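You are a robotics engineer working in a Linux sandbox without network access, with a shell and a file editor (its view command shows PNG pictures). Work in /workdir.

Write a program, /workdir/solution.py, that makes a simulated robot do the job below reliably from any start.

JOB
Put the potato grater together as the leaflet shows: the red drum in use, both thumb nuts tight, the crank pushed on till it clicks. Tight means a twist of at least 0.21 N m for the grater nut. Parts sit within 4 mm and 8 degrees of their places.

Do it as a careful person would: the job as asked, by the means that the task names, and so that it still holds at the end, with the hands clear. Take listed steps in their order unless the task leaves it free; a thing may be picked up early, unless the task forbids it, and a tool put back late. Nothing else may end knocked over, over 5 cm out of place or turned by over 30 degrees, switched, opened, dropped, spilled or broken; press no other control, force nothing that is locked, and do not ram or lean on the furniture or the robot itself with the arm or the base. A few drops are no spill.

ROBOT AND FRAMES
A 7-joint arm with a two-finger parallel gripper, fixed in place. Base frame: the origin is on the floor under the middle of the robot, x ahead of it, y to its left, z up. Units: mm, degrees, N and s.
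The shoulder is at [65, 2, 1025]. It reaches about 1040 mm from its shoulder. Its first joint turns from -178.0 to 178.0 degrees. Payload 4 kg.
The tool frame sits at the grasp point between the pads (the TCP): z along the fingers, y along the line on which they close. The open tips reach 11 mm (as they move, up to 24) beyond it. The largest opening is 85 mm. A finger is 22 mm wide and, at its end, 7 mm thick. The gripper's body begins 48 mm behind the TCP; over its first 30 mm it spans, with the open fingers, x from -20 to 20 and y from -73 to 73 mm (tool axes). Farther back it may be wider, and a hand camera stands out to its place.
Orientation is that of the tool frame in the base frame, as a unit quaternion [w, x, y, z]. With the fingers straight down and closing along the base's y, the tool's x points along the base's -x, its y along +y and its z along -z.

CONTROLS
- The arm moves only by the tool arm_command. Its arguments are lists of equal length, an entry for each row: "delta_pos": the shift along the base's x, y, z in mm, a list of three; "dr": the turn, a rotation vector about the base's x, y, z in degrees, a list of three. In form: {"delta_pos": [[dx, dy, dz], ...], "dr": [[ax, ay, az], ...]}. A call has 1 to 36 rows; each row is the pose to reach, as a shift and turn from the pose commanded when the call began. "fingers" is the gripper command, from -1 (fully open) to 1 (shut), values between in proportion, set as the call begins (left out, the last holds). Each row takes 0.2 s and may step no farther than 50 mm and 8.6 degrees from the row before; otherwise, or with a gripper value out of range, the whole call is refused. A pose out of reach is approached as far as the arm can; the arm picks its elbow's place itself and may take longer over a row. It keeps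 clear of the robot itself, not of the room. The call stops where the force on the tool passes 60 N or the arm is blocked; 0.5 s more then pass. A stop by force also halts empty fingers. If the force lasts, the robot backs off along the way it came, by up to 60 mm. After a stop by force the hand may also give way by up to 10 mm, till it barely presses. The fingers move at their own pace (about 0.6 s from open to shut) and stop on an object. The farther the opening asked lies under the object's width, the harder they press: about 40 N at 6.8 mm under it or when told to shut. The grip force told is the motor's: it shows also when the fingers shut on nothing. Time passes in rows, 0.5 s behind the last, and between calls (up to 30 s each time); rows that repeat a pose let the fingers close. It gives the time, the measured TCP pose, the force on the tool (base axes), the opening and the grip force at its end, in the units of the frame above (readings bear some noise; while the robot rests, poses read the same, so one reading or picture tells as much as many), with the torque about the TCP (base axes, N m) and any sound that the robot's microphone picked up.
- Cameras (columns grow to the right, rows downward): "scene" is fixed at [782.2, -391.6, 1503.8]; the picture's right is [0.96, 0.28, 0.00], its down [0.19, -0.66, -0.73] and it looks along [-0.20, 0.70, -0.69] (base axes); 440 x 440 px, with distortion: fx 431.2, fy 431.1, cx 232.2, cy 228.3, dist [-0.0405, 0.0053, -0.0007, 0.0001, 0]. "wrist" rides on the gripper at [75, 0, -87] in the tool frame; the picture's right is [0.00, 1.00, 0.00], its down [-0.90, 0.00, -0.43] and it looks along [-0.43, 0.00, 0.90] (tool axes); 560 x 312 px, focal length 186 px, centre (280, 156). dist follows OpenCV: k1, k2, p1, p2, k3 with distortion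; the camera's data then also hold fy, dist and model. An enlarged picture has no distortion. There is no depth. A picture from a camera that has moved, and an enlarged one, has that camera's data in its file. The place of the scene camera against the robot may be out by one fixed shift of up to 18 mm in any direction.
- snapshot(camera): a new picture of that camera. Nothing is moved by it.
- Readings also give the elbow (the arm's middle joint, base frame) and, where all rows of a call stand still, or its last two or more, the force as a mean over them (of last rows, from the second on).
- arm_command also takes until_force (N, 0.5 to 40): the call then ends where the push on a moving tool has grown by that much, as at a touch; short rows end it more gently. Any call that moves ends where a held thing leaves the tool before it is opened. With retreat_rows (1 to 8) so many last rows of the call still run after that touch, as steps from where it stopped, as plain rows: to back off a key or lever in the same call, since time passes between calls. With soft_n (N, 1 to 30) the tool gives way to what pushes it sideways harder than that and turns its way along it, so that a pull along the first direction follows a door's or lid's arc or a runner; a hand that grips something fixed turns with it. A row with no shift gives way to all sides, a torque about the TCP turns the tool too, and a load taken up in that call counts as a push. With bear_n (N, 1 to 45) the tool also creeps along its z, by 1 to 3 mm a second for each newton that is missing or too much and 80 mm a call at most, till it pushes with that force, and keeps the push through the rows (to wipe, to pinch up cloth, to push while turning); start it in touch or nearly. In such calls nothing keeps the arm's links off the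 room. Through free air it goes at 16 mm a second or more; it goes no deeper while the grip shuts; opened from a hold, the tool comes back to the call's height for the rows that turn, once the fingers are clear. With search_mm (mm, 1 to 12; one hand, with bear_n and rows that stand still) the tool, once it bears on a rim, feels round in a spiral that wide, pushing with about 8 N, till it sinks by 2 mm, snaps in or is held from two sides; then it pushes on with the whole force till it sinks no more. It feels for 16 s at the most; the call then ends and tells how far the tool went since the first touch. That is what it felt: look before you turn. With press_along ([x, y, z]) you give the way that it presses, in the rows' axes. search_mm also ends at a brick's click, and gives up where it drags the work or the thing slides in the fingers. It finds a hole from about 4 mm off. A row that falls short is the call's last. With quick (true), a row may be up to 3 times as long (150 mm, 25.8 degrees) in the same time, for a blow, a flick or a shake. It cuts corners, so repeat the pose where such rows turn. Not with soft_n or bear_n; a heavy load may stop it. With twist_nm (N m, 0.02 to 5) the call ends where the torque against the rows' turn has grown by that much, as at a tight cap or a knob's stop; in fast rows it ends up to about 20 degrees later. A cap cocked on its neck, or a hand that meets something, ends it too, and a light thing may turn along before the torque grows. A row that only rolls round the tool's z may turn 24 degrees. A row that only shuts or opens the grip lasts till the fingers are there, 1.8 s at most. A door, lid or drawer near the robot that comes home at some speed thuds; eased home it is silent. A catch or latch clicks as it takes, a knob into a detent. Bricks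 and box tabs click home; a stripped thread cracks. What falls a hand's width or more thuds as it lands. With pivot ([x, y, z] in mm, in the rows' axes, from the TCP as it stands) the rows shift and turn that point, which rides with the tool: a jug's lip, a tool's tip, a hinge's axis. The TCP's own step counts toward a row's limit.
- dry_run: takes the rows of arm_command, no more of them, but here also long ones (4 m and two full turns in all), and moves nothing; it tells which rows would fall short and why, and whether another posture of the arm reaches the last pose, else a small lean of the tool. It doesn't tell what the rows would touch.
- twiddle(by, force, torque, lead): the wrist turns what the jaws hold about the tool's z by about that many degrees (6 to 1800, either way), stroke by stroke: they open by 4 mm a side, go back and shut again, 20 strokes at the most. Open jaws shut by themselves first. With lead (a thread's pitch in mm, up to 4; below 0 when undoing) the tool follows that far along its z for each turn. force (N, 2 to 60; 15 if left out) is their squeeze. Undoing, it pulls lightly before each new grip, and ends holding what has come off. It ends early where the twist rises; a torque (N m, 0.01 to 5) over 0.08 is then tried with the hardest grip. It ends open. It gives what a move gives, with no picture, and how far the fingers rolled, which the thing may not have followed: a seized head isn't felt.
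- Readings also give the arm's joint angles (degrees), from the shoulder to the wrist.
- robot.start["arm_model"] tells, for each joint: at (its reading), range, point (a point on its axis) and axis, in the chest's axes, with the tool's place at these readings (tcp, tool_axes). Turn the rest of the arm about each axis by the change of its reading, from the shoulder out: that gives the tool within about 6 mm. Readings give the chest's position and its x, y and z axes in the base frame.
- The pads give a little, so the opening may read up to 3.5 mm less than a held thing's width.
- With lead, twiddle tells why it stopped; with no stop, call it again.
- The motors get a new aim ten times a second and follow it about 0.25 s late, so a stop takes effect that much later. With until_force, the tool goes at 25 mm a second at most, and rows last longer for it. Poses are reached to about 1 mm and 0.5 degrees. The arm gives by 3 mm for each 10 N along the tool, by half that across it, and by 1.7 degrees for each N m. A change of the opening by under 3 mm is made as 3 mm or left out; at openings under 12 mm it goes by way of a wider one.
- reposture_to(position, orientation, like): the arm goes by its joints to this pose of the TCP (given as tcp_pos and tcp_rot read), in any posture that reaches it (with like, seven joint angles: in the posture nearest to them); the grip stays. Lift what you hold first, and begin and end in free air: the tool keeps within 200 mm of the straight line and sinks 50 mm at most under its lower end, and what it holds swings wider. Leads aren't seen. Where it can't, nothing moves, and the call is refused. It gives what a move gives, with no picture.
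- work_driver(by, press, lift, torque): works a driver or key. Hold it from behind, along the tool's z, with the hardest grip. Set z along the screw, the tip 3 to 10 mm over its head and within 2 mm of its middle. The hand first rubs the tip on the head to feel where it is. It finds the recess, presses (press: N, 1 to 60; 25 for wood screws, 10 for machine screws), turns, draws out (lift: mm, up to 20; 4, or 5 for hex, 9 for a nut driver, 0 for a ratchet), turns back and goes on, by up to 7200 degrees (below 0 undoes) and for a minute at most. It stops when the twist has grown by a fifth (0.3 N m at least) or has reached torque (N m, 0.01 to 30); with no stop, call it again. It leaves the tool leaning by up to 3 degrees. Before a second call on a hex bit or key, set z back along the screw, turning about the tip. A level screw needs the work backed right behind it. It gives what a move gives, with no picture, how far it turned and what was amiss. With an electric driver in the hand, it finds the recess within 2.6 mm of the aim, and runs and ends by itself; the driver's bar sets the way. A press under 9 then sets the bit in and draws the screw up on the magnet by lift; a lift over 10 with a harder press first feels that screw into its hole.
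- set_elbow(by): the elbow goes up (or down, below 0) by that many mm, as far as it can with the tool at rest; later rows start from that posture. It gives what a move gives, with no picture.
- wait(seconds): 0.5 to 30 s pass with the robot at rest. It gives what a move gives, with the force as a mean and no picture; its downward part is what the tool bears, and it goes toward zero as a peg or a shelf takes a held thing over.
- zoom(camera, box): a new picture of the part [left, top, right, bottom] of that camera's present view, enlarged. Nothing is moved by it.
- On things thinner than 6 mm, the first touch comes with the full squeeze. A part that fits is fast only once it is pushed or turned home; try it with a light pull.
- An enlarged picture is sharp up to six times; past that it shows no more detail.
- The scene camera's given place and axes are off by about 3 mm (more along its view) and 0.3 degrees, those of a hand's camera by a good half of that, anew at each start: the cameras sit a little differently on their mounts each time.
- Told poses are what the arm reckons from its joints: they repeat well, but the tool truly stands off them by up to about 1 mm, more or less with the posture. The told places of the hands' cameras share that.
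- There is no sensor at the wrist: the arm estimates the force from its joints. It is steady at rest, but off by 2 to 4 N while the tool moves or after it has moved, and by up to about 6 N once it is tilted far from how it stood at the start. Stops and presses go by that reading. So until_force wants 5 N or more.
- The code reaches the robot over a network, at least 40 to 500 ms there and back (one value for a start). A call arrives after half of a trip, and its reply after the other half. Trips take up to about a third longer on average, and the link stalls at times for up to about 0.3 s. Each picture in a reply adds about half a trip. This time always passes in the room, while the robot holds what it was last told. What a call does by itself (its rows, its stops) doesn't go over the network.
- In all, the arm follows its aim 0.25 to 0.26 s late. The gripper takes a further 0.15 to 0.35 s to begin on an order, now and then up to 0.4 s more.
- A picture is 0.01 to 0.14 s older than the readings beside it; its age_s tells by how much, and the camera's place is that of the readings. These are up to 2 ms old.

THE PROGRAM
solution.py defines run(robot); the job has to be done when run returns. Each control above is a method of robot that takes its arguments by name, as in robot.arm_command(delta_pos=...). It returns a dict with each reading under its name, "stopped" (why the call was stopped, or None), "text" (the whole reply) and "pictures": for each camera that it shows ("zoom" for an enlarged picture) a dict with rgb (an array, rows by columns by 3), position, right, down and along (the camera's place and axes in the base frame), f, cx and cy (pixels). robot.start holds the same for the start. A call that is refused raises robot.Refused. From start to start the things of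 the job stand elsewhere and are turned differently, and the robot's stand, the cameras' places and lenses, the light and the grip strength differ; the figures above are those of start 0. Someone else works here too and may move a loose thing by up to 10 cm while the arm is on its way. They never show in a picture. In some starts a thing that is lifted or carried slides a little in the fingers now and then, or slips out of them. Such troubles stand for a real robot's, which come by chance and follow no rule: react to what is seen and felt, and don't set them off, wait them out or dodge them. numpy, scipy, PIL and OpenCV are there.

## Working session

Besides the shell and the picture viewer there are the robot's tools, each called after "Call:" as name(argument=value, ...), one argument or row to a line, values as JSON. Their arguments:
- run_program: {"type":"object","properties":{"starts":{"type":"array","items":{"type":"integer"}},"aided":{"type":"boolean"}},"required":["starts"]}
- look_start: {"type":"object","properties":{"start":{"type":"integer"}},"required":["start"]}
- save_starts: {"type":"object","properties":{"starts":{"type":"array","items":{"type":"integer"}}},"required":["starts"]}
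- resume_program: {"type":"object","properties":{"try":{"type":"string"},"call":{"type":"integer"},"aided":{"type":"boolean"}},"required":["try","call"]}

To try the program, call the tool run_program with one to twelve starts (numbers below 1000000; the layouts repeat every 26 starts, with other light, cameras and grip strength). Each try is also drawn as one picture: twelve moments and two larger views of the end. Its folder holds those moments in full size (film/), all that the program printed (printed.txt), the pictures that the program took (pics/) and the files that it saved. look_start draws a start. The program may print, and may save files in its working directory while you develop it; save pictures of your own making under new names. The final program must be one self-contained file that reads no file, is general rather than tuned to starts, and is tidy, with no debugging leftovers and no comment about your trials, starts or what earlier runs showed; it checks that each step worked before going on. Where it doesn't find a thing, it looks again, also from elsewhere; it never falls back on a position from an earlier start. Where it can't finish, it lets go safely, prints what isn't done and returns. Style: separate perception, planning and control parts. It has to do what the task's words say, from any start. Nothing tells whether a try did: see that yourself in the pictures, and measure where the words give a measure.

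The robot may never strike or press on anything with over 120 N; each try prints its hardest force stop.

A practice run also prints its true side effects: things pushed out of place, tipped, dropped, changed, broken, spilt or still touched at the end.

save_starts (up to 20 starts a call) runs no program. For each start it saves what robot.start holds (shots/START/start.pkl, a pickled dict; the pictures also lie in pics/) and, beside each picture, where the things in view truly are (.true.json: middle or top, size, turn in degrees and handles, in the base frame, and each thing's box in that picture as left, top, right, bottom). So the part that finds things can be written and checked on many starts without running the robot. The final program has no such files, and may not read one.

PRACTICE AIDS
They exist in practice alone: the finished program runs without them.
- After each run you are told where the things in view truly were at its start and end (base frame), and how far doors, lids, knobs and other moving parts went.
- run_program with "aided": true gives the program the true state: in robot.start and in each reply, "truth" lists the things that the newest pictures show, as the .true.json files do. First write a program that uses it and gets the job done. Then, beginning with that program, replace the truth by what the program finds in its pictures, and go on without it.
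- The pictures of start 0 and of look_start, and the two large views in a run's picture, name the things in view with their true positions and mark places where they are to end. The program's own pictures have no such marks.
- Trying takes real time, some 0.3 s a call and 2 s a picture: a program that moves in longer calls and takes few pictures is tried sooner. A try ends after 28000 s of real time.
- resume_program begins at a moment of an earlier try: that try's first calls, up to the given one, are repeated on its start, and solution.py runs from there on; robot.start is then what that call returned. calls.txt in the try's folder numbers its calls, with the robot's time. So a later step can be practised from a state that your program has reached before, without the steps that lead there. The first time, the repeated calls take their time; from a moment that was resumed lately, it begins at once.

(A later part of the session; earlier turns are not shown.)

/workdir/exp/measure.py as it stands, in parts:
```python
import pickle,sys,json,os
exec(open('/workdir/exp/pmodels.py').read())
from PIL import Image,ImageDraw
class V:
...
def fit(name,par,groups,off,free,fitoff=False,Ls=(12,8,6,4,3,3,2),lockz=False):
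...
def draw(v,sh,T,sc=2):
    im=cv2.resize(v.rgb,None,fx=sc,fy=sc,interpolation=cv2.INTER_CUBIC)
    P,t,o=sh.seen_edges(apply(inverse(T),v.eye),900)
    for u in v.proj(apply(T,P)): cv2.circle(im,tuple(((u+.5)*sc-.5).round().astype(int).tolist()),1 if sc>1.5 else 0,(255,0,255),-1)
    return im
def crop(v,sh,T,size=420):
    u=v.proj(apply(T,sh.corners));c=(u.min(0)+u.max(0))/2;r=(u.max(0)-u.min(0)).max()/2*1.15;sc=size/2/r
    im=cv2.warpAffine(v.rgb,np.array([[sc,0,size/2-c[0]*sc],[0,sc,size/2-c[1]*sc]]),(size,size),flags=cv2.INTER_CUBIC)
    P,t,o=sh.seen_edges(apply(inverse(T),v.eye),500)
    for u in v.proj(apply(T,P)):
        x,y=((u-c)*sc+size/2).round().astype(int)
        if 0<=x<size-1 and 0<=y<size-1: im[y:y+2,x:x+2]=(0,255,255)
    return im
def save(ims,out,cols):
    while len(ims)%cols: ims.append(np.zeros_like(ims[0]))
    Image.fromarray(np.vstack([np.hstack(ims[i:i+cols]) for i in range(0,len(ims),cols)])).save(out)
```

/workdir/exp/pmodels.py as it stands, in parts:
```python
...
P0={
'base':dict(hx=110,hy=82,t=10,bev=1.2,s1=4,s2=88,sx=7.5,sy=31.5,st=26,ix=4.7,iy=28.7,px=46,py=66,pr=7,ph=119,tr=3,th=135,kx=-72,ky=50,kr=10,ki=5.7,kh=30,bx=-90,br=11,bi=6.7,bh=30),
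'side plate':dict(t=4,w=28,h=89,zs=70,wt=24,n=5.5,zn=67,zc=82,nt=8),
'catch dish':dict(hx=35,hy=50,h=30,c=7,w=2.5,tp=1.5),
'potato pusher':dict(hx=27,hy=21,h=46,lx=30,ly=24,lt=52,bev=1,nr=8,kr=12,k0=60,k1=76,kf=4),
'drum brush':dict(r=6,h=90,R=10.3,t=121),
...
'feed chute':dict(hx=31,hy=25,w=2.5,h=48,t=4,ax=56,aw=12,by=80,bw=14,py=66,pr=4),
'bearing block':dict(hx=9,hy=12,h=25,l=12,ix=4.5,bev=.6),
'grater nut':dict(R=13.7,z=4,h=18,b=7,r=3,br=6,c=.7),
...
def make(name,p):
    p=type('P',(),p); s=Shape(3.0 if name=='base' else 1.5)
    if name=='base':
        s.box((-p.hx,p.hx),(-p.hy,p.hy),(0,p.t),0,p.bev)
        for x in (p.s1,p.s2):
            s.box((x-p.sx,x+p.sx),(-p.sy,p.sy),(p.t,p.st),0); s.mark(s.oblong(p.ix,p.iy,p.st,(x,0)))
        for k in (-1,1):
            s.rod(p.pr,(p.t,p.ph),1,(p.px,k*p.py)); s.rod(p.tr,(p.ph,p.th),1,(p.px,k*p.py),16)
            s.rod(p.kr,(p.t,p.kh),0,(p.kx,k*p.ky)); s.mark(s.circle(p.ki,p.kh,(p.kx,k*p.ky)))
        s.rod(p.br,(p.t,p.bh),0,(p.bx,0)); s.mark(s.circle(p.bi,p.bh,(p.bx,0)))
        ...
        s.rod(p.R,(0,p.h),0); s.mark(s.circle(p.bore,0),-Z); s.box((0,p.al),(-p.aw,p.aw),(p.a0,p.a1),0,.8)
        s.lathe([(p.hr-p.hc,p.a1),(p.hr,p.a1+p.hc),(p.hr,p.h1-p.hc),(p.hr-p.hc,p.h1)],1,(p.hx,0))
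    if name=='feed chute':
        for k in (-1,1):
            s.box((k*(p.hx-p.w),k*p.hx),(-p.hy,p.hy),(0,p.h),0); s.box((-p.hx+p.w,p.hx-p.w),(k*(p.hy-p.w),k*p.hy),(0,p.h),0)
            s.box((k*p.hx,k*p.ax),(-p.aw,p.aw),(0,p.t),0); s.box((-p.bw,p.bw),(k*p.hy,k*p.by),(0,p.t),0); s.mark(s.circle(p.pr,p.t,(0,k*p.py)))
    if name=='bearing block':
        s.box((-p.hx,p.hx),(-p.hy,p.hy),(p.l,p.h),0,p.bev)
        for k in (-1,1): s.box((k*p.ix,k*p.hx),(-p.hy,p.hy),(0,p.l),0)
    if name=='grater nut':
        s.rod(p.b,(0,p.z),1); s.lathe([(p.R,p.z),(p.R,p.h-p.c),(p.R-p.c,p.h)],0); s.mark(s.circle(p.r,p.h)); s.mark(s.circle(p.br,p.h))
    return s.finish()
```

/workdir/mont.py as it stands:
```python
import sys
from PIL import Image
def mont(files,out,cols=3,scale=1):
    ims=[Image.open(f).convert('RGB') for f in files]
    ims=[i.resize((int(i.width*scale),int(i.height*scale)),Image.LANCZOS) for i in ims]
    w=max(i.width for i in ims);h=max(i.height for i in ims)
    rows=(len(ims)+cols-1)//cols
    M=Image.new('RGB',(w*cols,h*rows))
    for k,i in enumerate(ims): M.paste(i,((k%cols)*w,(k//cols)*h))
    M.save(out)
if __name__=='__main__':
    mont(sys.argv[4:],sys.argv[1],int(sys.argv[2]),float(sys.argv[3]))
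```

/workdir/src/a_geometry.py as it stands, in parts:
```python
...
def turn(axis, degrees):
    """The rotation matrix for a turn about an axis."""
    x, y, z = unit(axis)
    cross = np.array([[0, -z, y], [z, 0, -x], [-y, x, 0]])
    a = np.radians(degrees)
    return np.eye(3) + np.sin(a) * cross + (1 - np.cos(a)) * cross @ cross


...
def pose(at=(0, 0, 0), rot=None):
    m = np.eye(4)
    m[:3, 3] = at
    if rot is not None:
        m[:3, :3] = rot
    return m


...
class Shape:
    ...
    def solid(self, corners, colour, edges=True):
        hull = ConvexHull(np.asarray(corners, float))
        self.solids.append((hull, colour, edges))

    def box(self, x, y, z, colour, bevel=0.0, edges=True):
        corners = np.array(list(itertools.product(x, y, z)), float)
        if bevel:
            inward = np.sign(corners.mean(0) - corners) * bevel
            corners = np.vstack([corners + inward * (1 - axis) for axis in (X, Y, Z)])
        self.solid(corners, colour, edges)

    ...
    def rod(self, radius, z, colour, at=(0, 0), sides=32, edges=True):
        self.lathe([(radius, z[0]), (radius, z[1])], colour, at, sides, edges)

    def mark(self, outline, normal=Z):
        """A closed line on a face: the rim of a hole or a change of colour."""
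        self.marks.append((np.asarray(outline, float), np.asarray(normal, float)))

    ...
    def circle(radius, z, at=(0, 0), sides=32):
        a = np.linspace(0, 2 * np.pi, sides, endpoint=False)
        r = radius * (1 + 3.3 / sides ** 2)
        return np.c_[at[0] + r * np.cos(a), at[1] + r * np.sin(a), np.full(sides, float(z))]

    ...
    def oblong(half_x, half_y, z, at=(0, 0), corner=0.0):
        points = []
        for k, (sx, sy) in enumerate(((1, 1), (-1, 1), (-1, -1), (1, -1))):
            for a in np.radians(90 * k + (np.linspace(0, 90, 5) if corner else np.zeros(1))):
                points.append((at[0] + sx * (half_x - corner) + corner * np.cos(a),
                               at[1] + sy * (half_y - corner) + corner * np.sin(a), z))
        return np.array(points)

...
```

View /workdir/tmp/a.png

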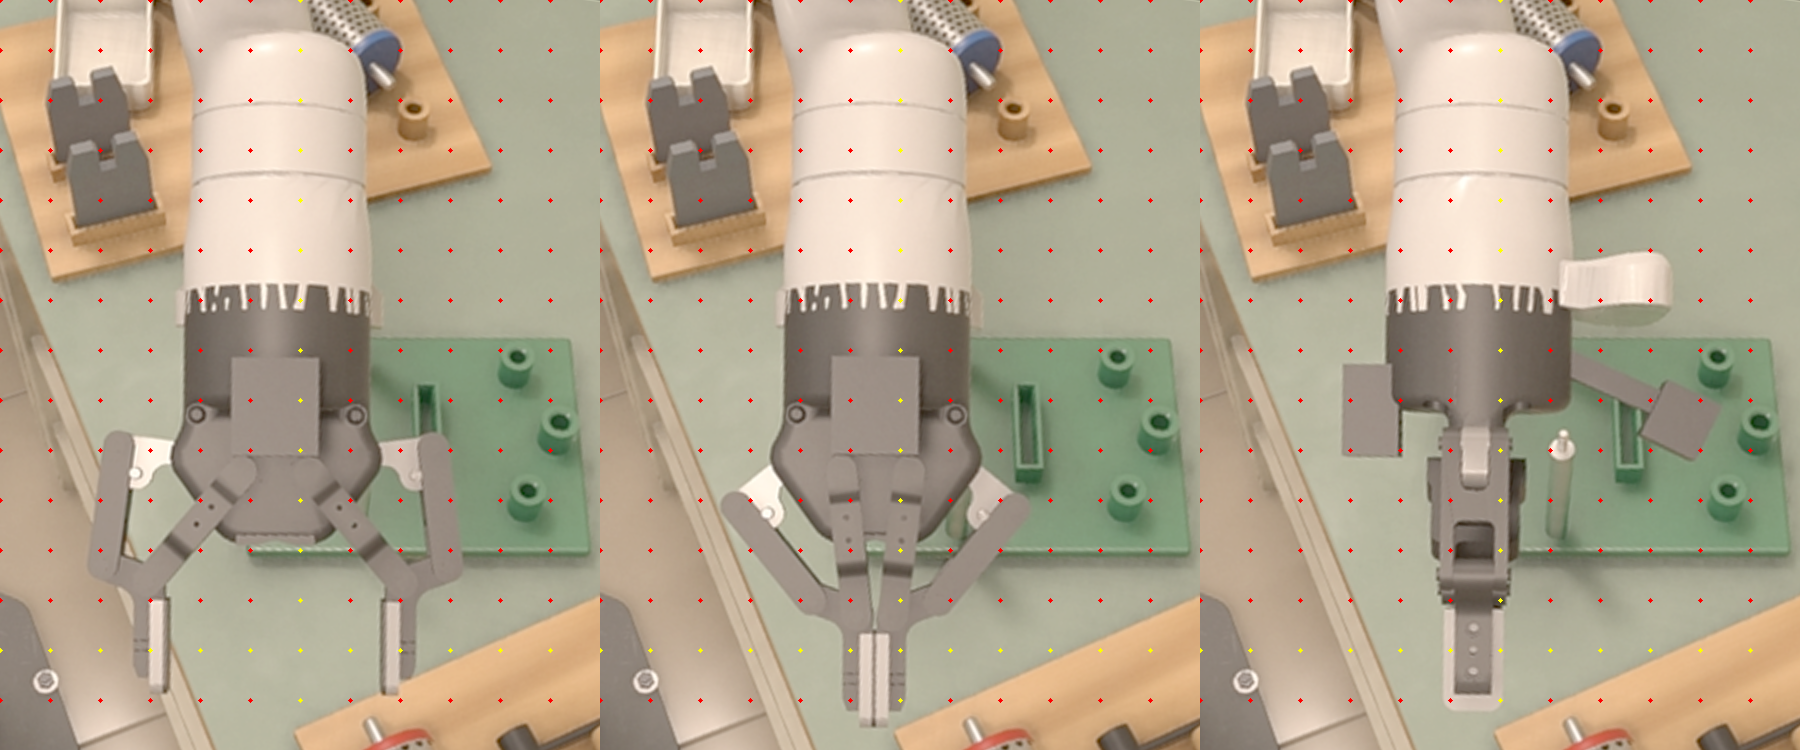

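View /workdir/tmp/b.png

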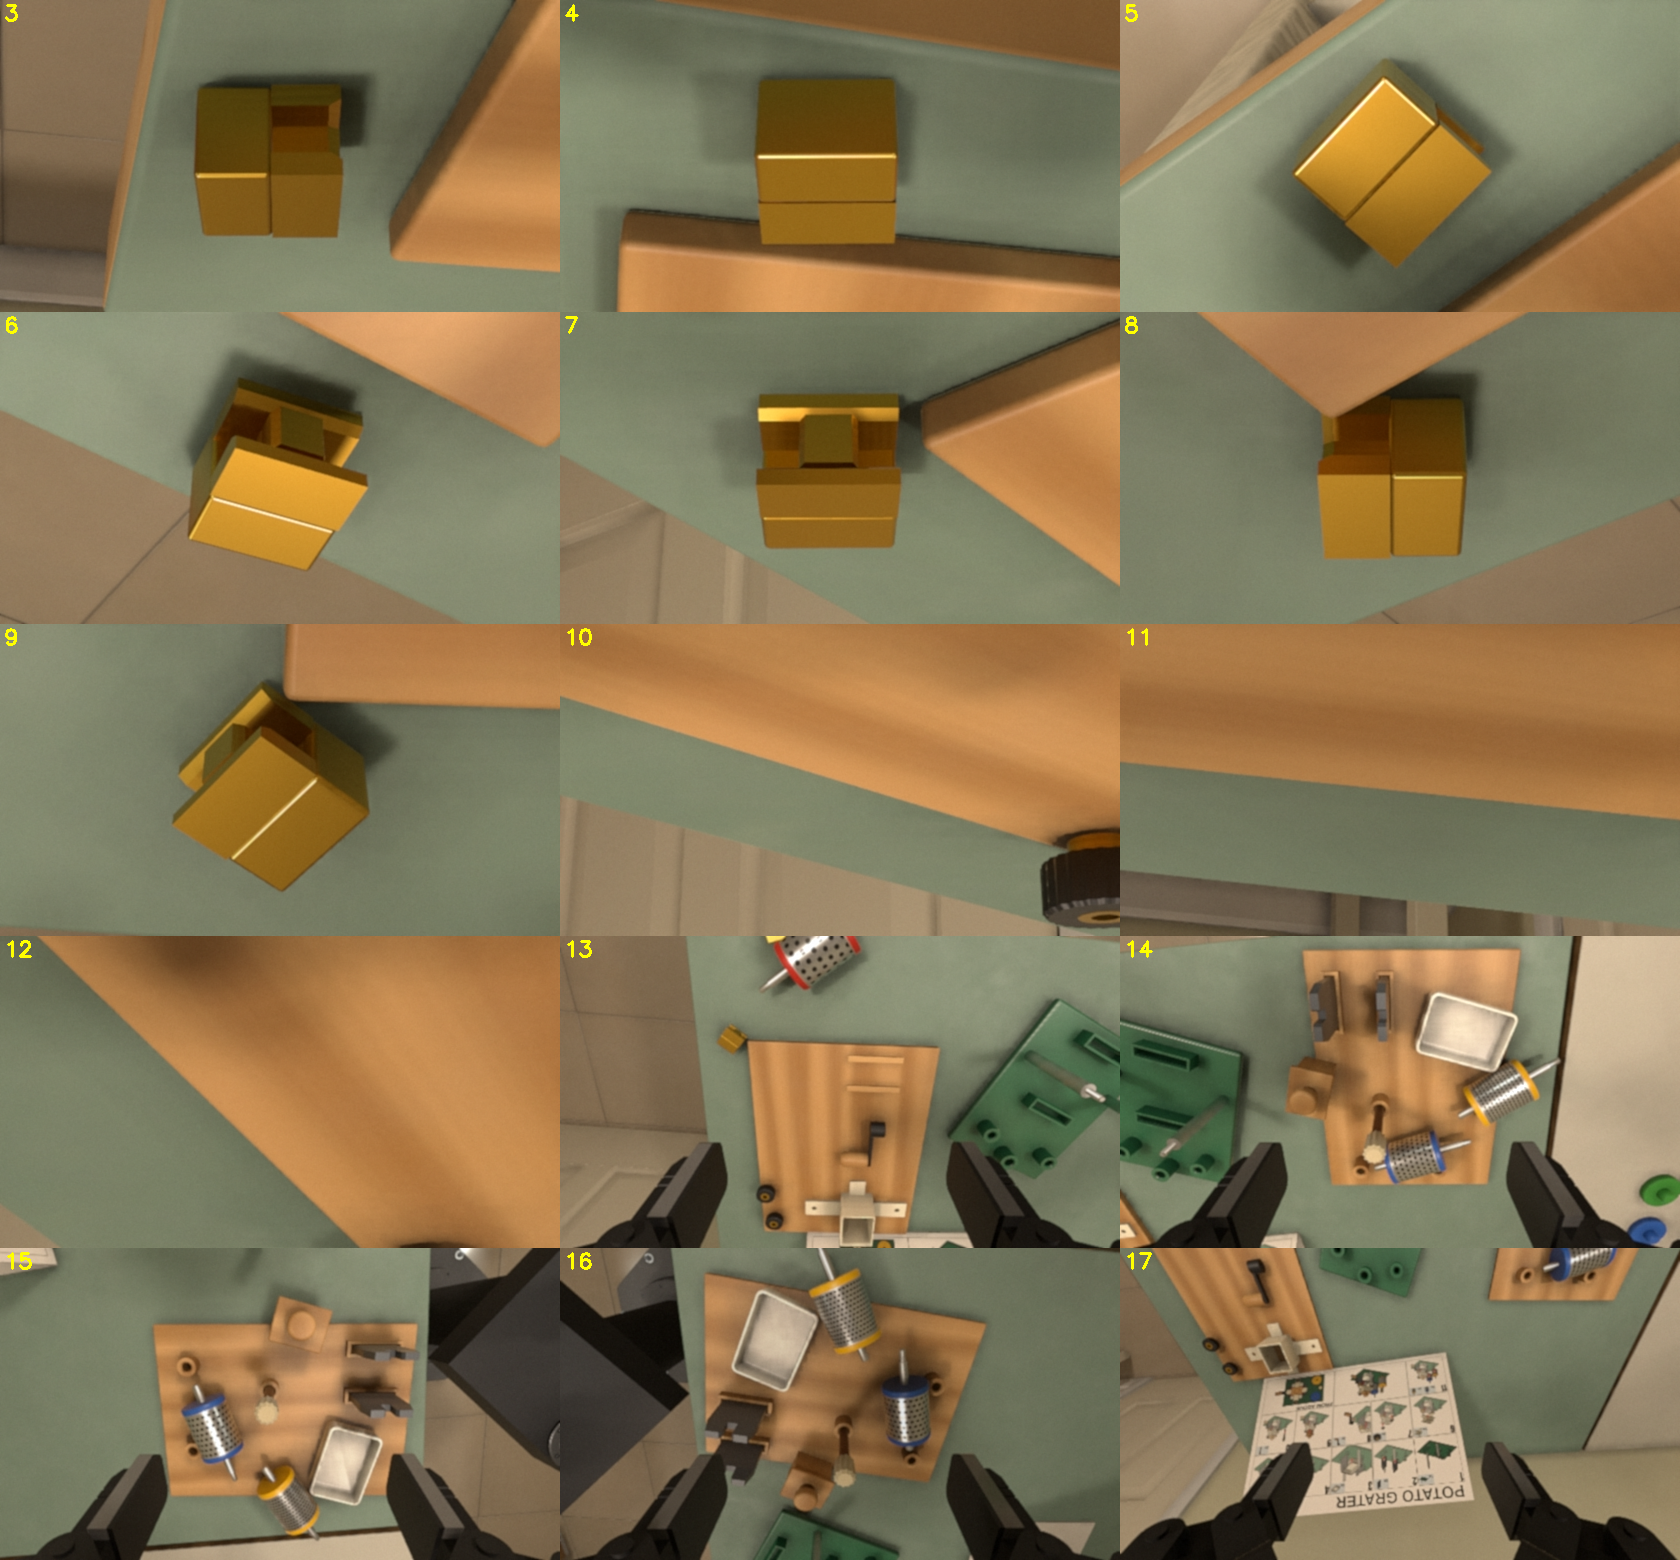

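```bash
cd /workdir; d=runs/005_start12; grep -v "^\[{" $d/printed.txt | cut -c1-190; ls $d/film; cat $d/calls.txt | tr '\n' ';'; python3 mont.py tmp/a.png 4 0.9 $d/film/*.png
```

```text
[-0.17854441  0.44201386 -0.87905952] [-0.32923685  0.81507591  0.47671203]
rep [ 543. -117. 1067.] [ 20.  23.   1. 107.  68.  70.  55.] [19.2, 22.4, 0.0, 106.6, 68.4, 70.4, 55.4] [ 0.2 -0.1 -0. ] None 3.6 5.1
move [ 543.  -117.1 1066.6] err [ 0.2  0.1 -0.1] ang 0.27 None [19.2, 22.4, 0.0, 106.6, 68.4, 70.4, 55.5] F [-0.6, 0.4, -0.5] w 85.3 [] 1.4 t 6.9
move [ 543.  -117.1 1066.6] err [ 0.1 -0.   0.2] ang 0.23 None [19.4, 22.6, 0.0, 106.8, 68.7, 70.6, 55.1] F [-0.6, -0.3, -0.3] w 0.0 [] 1.9 t 9.6
rep [ 543. -117. 1067.] [ 20.  23.   1. 107.  68.  70. -35.] [20.6, 22.4, 1.7, 107.0, 68.4, 69.8, -34.5] [-0.3 -0.5 -0.2] None 4.0 15.1
move [ 543.  -117.1 1066.6] err [ 0.4 -0.3 -0. ] ang 0.24 None [20.6, 22.7, 1.7, 106.6, 68.1, 70.2, -34.5] F [0.7, 0.0, 0.0] w 85.3 [] 1.9 t 17.7
rep [ 592. -161.  819.] [ -8.  38.   2. 118. 122.  15.  38.] [-6.6, 37.6, 4.1, 117.5, 123.6, 13.3, 35.0] [0.1 0.1 0.2] None 2.9 22.2
rep [ 618. -237.  829.] [-37.  53.  -2.  70. -27.  61. -74.] [-36.3, 52.4, -1.5, 70.9, -27.6, 60.7, -73.2] [-0.6 -0.  -0.1] None 5.2 30.6
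rep [ 650. -194.  843.] [ -16.   60.    2.   45.    3.   83. -154.] [-15.0, 60.3, 3.4, 45.2, 1.7, 83.2, -153.3] [ 0.5 -0.2  0.3] None 3.0 35.6
rep [ 652. -153.  833.] [-4. 53.  2. 66. 20. 64. 76.] [-4.4, 53.5, 0.9, 65.1, 21.0, 65.0, 75.2] [ 0.3 -0.5  0.2] None 7.2 48.0
rep [ 712. -159.  819.] [-21.  47.   1.  92. -63.  21. -92.] [-19.8, 47.2, 3.2, 92.1, -64.6, 21.9, -91.5] [ 0.3 -0.2 -0.1] None 11.2 57.3
rep [765. -99. 829.] [ 3. 65.  2. 41. 24. 71. 90.] [3.0, 65.0, 2.0, 42.0, 24.3, 70.9, 90.1] [-0.4  0.3 -0.4] None 7.7 67.4
rep [ 753. -131.  839.] [ -9.  59.  -1.  49.   7.  63. 146.] [-9.5, 58.9, -2.7, 49.4, 8.5, 63.3, 145.1] [-0.1 -0.2  0. ] None 2.4 71.1
rep [771. -16. 817.] [  4.  49.   9.  97.  28. -13. 150.] [4.6, 49.5, 10.3, 97.4, 30.0, -13.5, 146.7] [0.4 0.2 0.3] None 3.2 75.9
rep [791.  15. 829.] [ 12.  53.   3.  74.  41.  31. 108.] [11.1, 53.3, 2.0, 74.5, 41.6, 31.1, 107.7] [-0.1 -0.2  0.2] None 2.1 79.1
rep [792. -35. 834.] [  -9.   53.   -0.   72.  -27.   31. -131.] [-7.8, 52.6, 1.8, 71.9, -29.4, 32.1, -129.7] [ 0.1 -0.1 -0.7] None 7.8 91.9
no ik [ 614.19   -10.    1042.092]
rep [ 652.  -91. 1042.] [  -9.   43.    0.   44.   -0.   93. -121.] [-8.4, 42.3, 1.6, 44.7, -1.4, 92.8, -120.4] [-0.5  0.2  0.4] None 2.6 96.0
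rep [ 219.  332. 1042.] [ 63.   9.  -1.  97.   0.  74. 156.] [61.7, 9.1, -3.1, 97.3, 0.6, 73.5, 154.9] [-0.1 -0.3  0. ] None 9.6 110.8
rep [ 334.  359. 1056.] [  59.   22.   -0.   78.   10.   83. -110.] [60.0, 21.9, 1.6, 78.0, 9.1, 83.4, -109.9] [0.1 0.3 0.3] None 8.7 125.0
rep [ 219.  468. 1042.] [72. 26.  1. 73. -1. 81. 69.] [71.7, 25.9, 0.7, 73.5, -0.2, 80.5, 68.9] [0.1 0.2 0. ] None 6.3 135.0
rep [ 585.  278. 1168.] [  27.   36.    2.   35.   -3.  100. -167.] [27.7, 35.3, 3.4, 35.2, -4.5, 99.7, -166.1] [-0.4 -0.2  0.2] None 7.8 147.7
no ik [ 707.14095389  270.35990739 1196.248     ]
no ik [ 540.23457317  400.         1168.12866876]
00_0s.png
01_5s.png
02_22s.png
03_31s.png
04_36s.png
05_57s.png
06_67s.png
07_92s.png
08_111s.png
09_125s.png
10_148s.png
11_148s.png
1 5.1 s reposture_to;2 6.9 s arm_command;3 7.0 s zoom;4 9.6 s arm_command;5 9.7 s zoom;6 15.1 s reposture_to;7 17.7 s arm_command;8 17.8 s zoom;9 22.2 s reposture_to;10 22.3 s zoom;11 30.6 s reposture_to;12 30.7 s zoom;13 35.6 s reposture_to;14 35.7 s zoom;15 48.0 s reposture_to;16 48.1 s zoom;17 57.3 s reposture_to;18 57.4 s zoom;19 67.4 s reposture_to;20 67.5 s zoom;21 71.1 s reposture_to;22 71.2 s zoom;23 75.9 s reposture_to;24 76.0 s zoom;25 79.1 s reposture_to;26 79.2 s zoom;27 91.9 s reposture_to;28 92.0 s zoom;29 96.0 s reposture_to;30 96.1 s zoom;31 110.8 s reposture_to;32 110.9 s zoom;33 125.0 s reposture_to;34 125.1 s zoom;35 135.0 s reposture_to;36 135.1 s zoom;37 147.7 s reposture_to;38 147.8 s zoom;39 148.0 s snapshot;
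```

View /workdir/tmp/a.png

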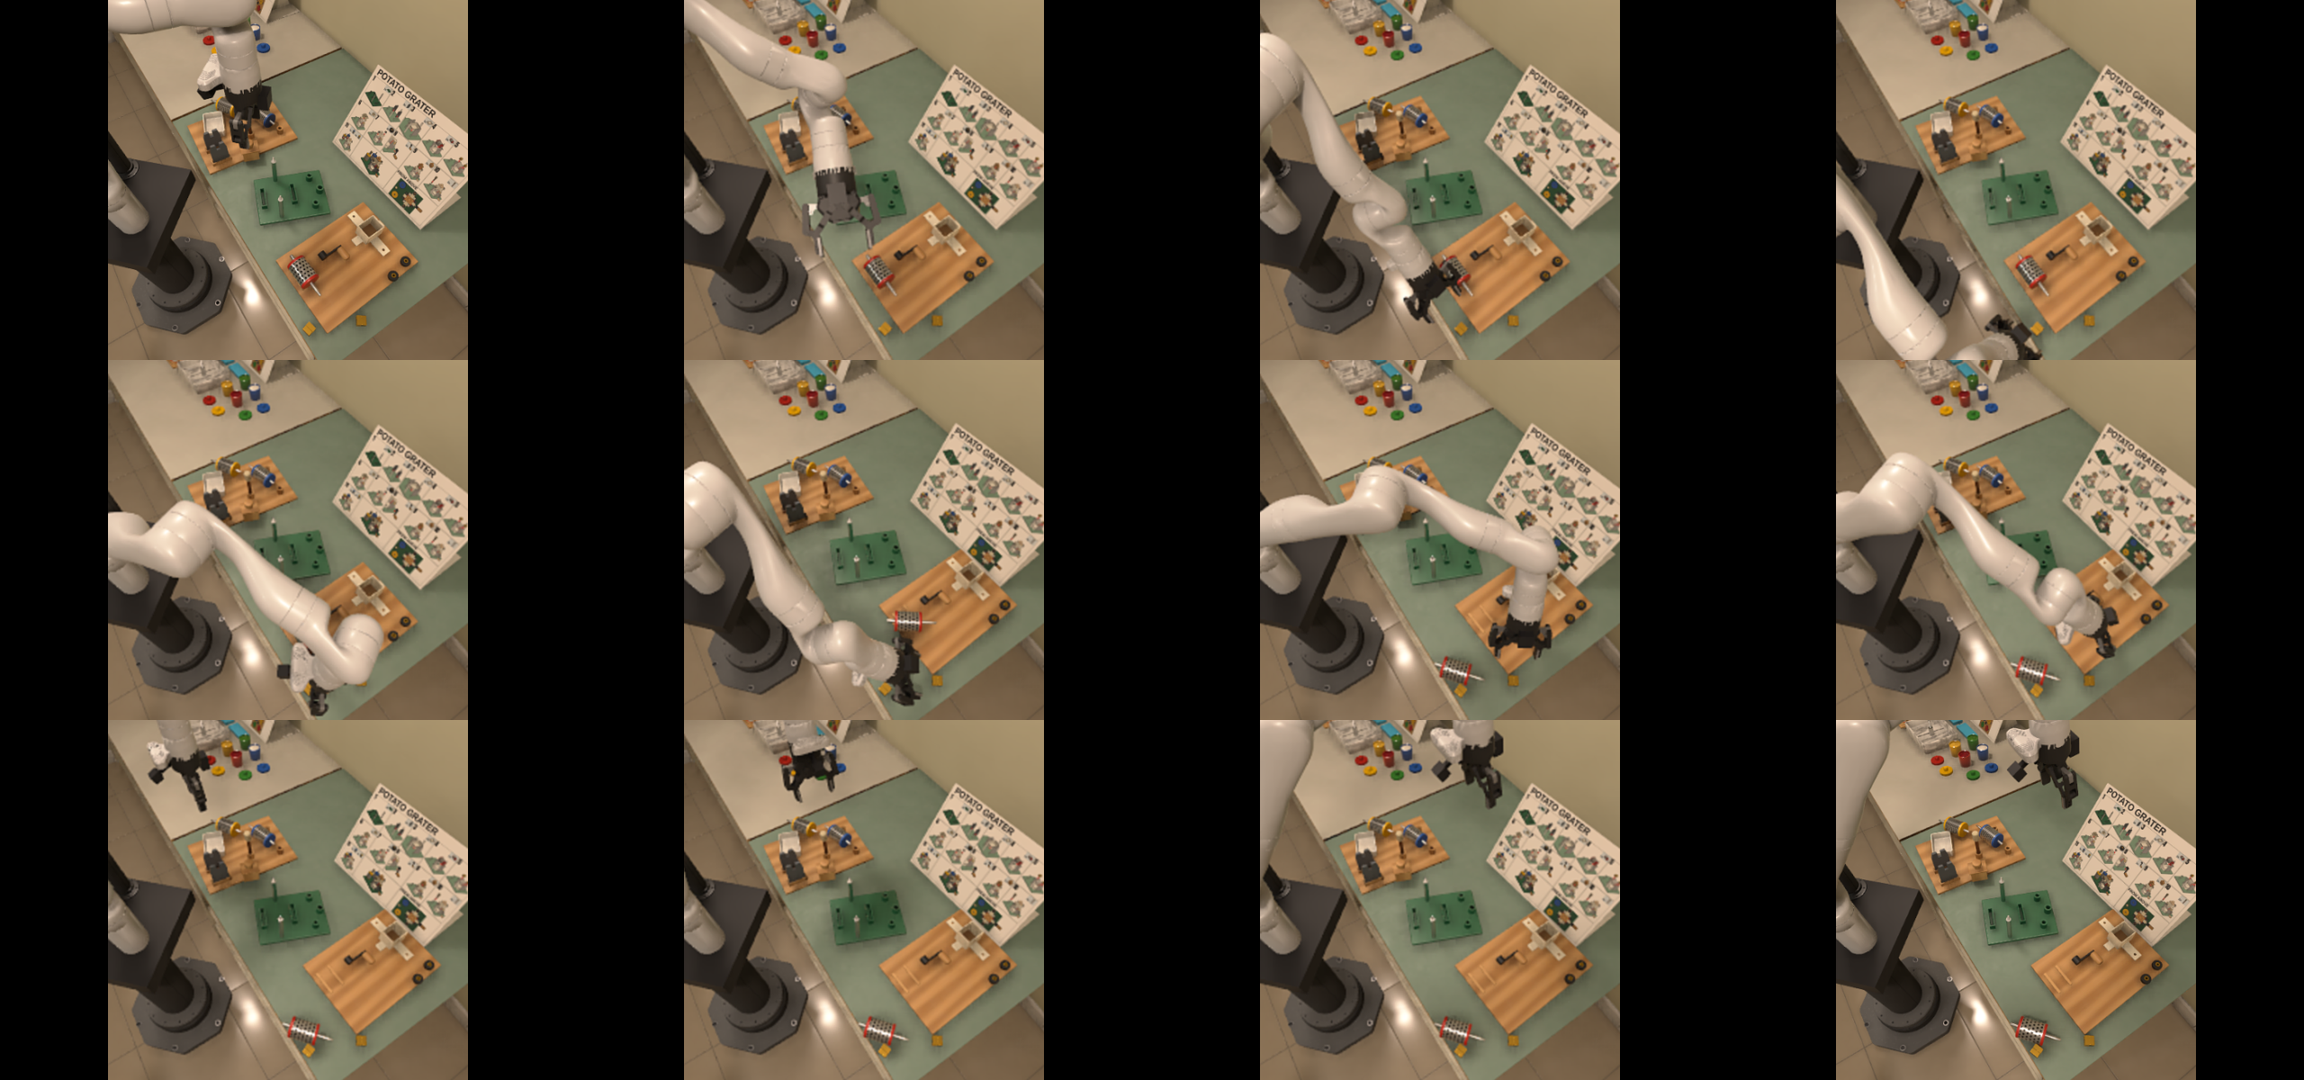

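```bash
cd /workdir
export OMP_NUM_THREADS=1 OPENBLAS_NUM_THREADS=1
python3 - <<'EOF'
s=open('exp/pmodels.py').read()
s=s.replace("'bearing block':dict(hx=9,hy=12,h=25,l=12,ix=4.5,bev=.6),","'bearing block':dict(hx=9,hy=12,h=25,l=12,ix=4.6,bev=.5,cx=6.5,cz=3,ty=5,tz=.5),\n'socket board':dict(hx=120,hy=165,t=10,s1=30,s2=90,sy=-110,ox=9,oy=33,ix=5.5,iy=29.5,sh=22,bx=40,by=20,br=11.5,bi=7.5,bh=30,k1=-40,k2=70,ky=120,kr=11,ki=6,kh=34),\n'parts board':dict(hx=120,hy=165,t=10,x0=-60,x1=14,y0=-148,y1=-106,w=3,h=15),\n'leaflet':dict(hx=210,y0=-96,y1=60,h=265,z0=0),")
s=s.replace("""        for k in (-1,1): s.box((k*p.ix,k*p.hx),(-p.hy,p.hy),(0,p.l),0)
""","""        for k in (-1,1): s.solid([(k*x,y,z) for y in (-p.hy,p.hy) for x,z in ((p.hx,0),(p.hx,p.l),(p.ix,p.l),(p.ix,p.cz),(p.cx,0))],0)
        s.box((-p.ix,p.ix),(-p.ty,p.ty),(p.tz,p.l),0)
    if name=='socket board':
        s.box((-p.hx,p.hx),(-p.hy,p.hy),(0,p.t),0,.8)
        for x in (p.s1,p.s2): s.box((x-p.ox,x+p.ox),(p.sy-p.oy,p.sy+p.oy),(p.t,p.sh),0); s.mark(s.oblong(p.ix,p.iy,p.sh,(x,p.sy)))
        s.rod(p.br,(p.t,p.bh),0,(p.bx,p.by)); s.mark(s.circle(p.bi,p.bh,(p.bx,p.by)))
        for x in (p.k1,p.k2): s.rod(p.kr,(p.t,p.kh),0,(x,p.ky)); s.mark(s.circle(p.ki,p.kh,(x,p.ky)))
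    if name=='parts board':
        s.box((-p.hx,p.hx),(-p.hy,p.hy),(0,p.t),0,.8)
        for y in (p.y0,p.y1): s.box((p.x0,p.x1),(y-p.w,y+p.w),(p.t,p.h),0)
    if name=='leaflet':
        s.solid([(x,y+d,z) for x in (-p.hx,p.hx) for y,z in ((p.y0,p.z0),(p.y1,p.h)) for d in (0,1)],0)
""").replace("3.0 if name=='base' else 1.5","3.0 if name in('base','socket board','parts board') else 8 if name=='leaflet' else 1.5")
open('exp/pmodels.py','w').write(s)
EOF
cat > exp/m3.py <<'EOF'
exec(open('/workdir/exp/measure.py').read())
D=pickle.load(open('tmp/data12.pkl','rb'));Vs=[V(d[1]) for d in D]
D1=pickle.load(open('tmp/data1.pkl','rb'));V1=[V(d[1]) for d in D1];off1=pickle.load(open('tmp/off1.pkl','rb'))
ims=[]
par=dict(P0['bearing block'])
def lying(c,yaw):
    up=np.array([np.cos(np.radians(yaw)),np.sin(np.radians(yaw)),0]);R=np.array([Z,np.cross(up,Z),up]).T
    return pose(np.array(c)-12.5*up,R)
g=[[lying((645,-195,749),57+180),Vs[3:7]],[lying((774,-148,749),10),Vs[7:10]]]
off=fit('bearing block',par,g,np.zeros(6),[],True,(20,14,10,8,6))
off=fit('bearing block',par,g,off,[k for k in par if k not in('bev','hy')],True,(8,6,4,3,3))
sh=make('bearing block',par)
ims+=[crop(Vs[3],sh,g[0][0],400),crop(Vs[6],sh,g[0][0],400),crop(Vs[7],sh,g[1][0],400),crop(Vs[8],sh,g[1][0],400)]
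par=dict(P0['grater nut']);R=turn(X,46);g=[[pose(np.array([374,-590,752])-9*R[:,2],R),V1[30:32]]]
fit('grater nut',par,g,off1,[],False,(20,14,10,8,6));fit('grater nut',par,g,off1,[k for k in par if k not in('h','c')],False,(6,4,3,3));sh=make('grater nut',par)
ims+=[crop(V1[30],sh,g[0][0],400),crop(V1[31],sh,g[0][0],400)]
par=dict(P0['socket board']);g=[[pose((482,107,740),turn(Z,-80))@pose((-40,-20,0)),[V1[i] for i in (5,6,7,8,9,10,11,12,14,15,16,17,18,19)]]]
fit('socket board',par,g,off1,[],False,(10,8,6),lockz=True);fit('socket board',par,g,off1,[k for k in par if k not in('t','hx','hy')],False,(6,5,4,3,3),lockz=True);sh=make('socket board',par)
big=[draw(V1[i],sh,g[0][0],1.43) for i in (6,18,14)]
par=dict(P0['parts board']);g=[[pose((716,0,740),turn(Z,-43)),[Vs[13]]]]
g[0][0]=pose((743,71,740),turn(Z,-42))@pose((30,24,0))
fit('parts board',par,g,np.zeros(6),[],False,(10,8,6),lockz=True);fit('parts board',par,g,np.zeros(6),['x0','x1','y0','y1'],False,(6,5,4,3,3),lockz=True);sh=make('parts board',par)
big+=[draw(Vs[13],sh,g[0][0],1.43)]
par=dict(P0['leaflet']);g=[[pose((836,371,740),turn(Z,-41)),[Vs[17]]]]
fit('leaflet',par,g,np.zeros(6),['y0','y1'],False,(12,8,6,4),lockz=True);sh=make('leaflet',par)
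big+=[draw(Vs[17],sh,g[0][0],1.43)]
save(ims,'tmp/a.png',3);save(big,'tmp/b.png',2)
EOF
python3 exp/m3.py
```

```text
bearing block med res 0.52 off [ 1.6   2.04 -1.39  0.99 -0.09  0.11] [([652.0, -185.0, 749.0], [45.0, -82.0, 44.4]), ([762.0, -150.4, 749.1], [-122.6, -10.2, -121.7])]
{'hx': 9.0, 'hy': 12.0, 'h': 25.0, 'l': 12.0, 'ix': 4.6, 'bev': 0.5, 'cx': 6.5, 'cz': 3.0, 'ty': 5.0, 'tz': 0.5}
bearing block med res 0.41 off [-0.17  0.8  -1.23  0.61  0.42 -0.05] [([652.0, -185.0, 749.0], [45.0, -81.9, 44.7]), ([762.0, -150.5, 749.2], [-122.0, -10.7, -121.9])]
{'hx': 8.99, 'hy': 12.0, 'h': 25.04, 'l': 12.05, 'ix': 4.76, 'bev': 0.5, 'cx': 6.17, 'cz': 1.88, 'ty': 4.74, 'tz': 0.06}
grater nut med res 1.23 off [ 1.57 -0.19 -1.38  0.02 -0.28  0.52] [([373.7, -583.2, 746.2], [45.7, -5.7, 10.2])]
{'R': 13.7, 'z': 4.0, 'h': 18.0, 'b': 7.0, 'r': 3.0, 'br': 6.0, 'c': 0.7}
grater nut med res 0.77 off [ 1.57 -0.19 -1.38  0.02 -0.28  0.52] [([373.6, -583.0, 746.2], [46.6, -3.2, 6.1])]
{'R': 13.95, 'z': 5.34, 'h': 18.0, 'b': 7.81, 'r': 3.29, 'br': 6.3, 'c': 0.7}
socket board med res 1.27 off [ 1.57 -0.19 -1.38  0.02 -0.28  0.52] [([454.5, 142.6, 740.0], [-0.0, 0.0, -80.1])]
{'hx': 120.0, 'hy': 165.0, 't': 10.0, 's1': 30.0, 's2': 90.0, 'sy': -110.0, 'ox': 9.0, 'oy': 33.0, 'ix': 5.5, 'iy': 29.5, 'sh': 22.0, 'bx': 40.0, 'by': 20.0, 'br': 11.5, 'bi': 7.5, 'bh': 30.0, 'k1': -40.0, 'k2': 70.0, 'ky': 120.0, 'kr': 11.0, 'ki': 6.0, 'kh': 34.0}
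socket board med res 0.57 off [ 1.57 -0.19 -1.38  0.02 -0.28  0.52] [([454.5, 142.4, 740.0], [-0.0, 0.0, -80.1])]
{'hx': 120.0, 'hy': 165.0, 't': 10.0, 's1': 29.8, 's2': 89.64, 'sy': -110.23, 'ox': 9.77, 'oy': 34.14, 'ix': 6.16, 'iy': 30.48, 'sh': 24.1, 'bx': 39.61, 'by': 19.96, 'br': 12.3, 'bi': 8.19, 'bh': 33.99, 'k1': -40.39, 'k2': 69.1, 'ky': 120.2, 'kr': 11.29, 'ki': 5.59, 'kh': 33.59}
parts board med res 0.47 off [ 0.  0. -0. -0.  0.  0.] [([786.4, 69.0, 740.0], [0.0, -0.0, -41.9])]
{'hx': 120.0, 'hy': 165.0, 't': 10.0, 'x0': -60.0, 'x1': 14.0, 'y0': -148.0, 'y1': -106.0, 'w': 3.0, 'h': 15.0}
parts board med res 0.21 off [-0.  0. -0. -0. -0. -0.] [([787.6, 70.1, 740.0], [-0.0, 0.0, -42.1])]
{'hx': 120.0, 'hy': 165.0, 't': 10.0, 'x0': -60.55, 'x1': 15.61, 'y0': -150.71, 'y1': -109.59, 'w': 3.0, 'h': 15.0}
leaflet med res 0.68 off [ 0. -0.  0.  0.  0.  0.] [([838.1, 370.2, 740.0], [-0.0, -0.0, -41.6])]
{'hx': 210.0, 'y0': -93.6, 'y1': 57.6, 'h': 265.0, 'z0': 0.0}
```

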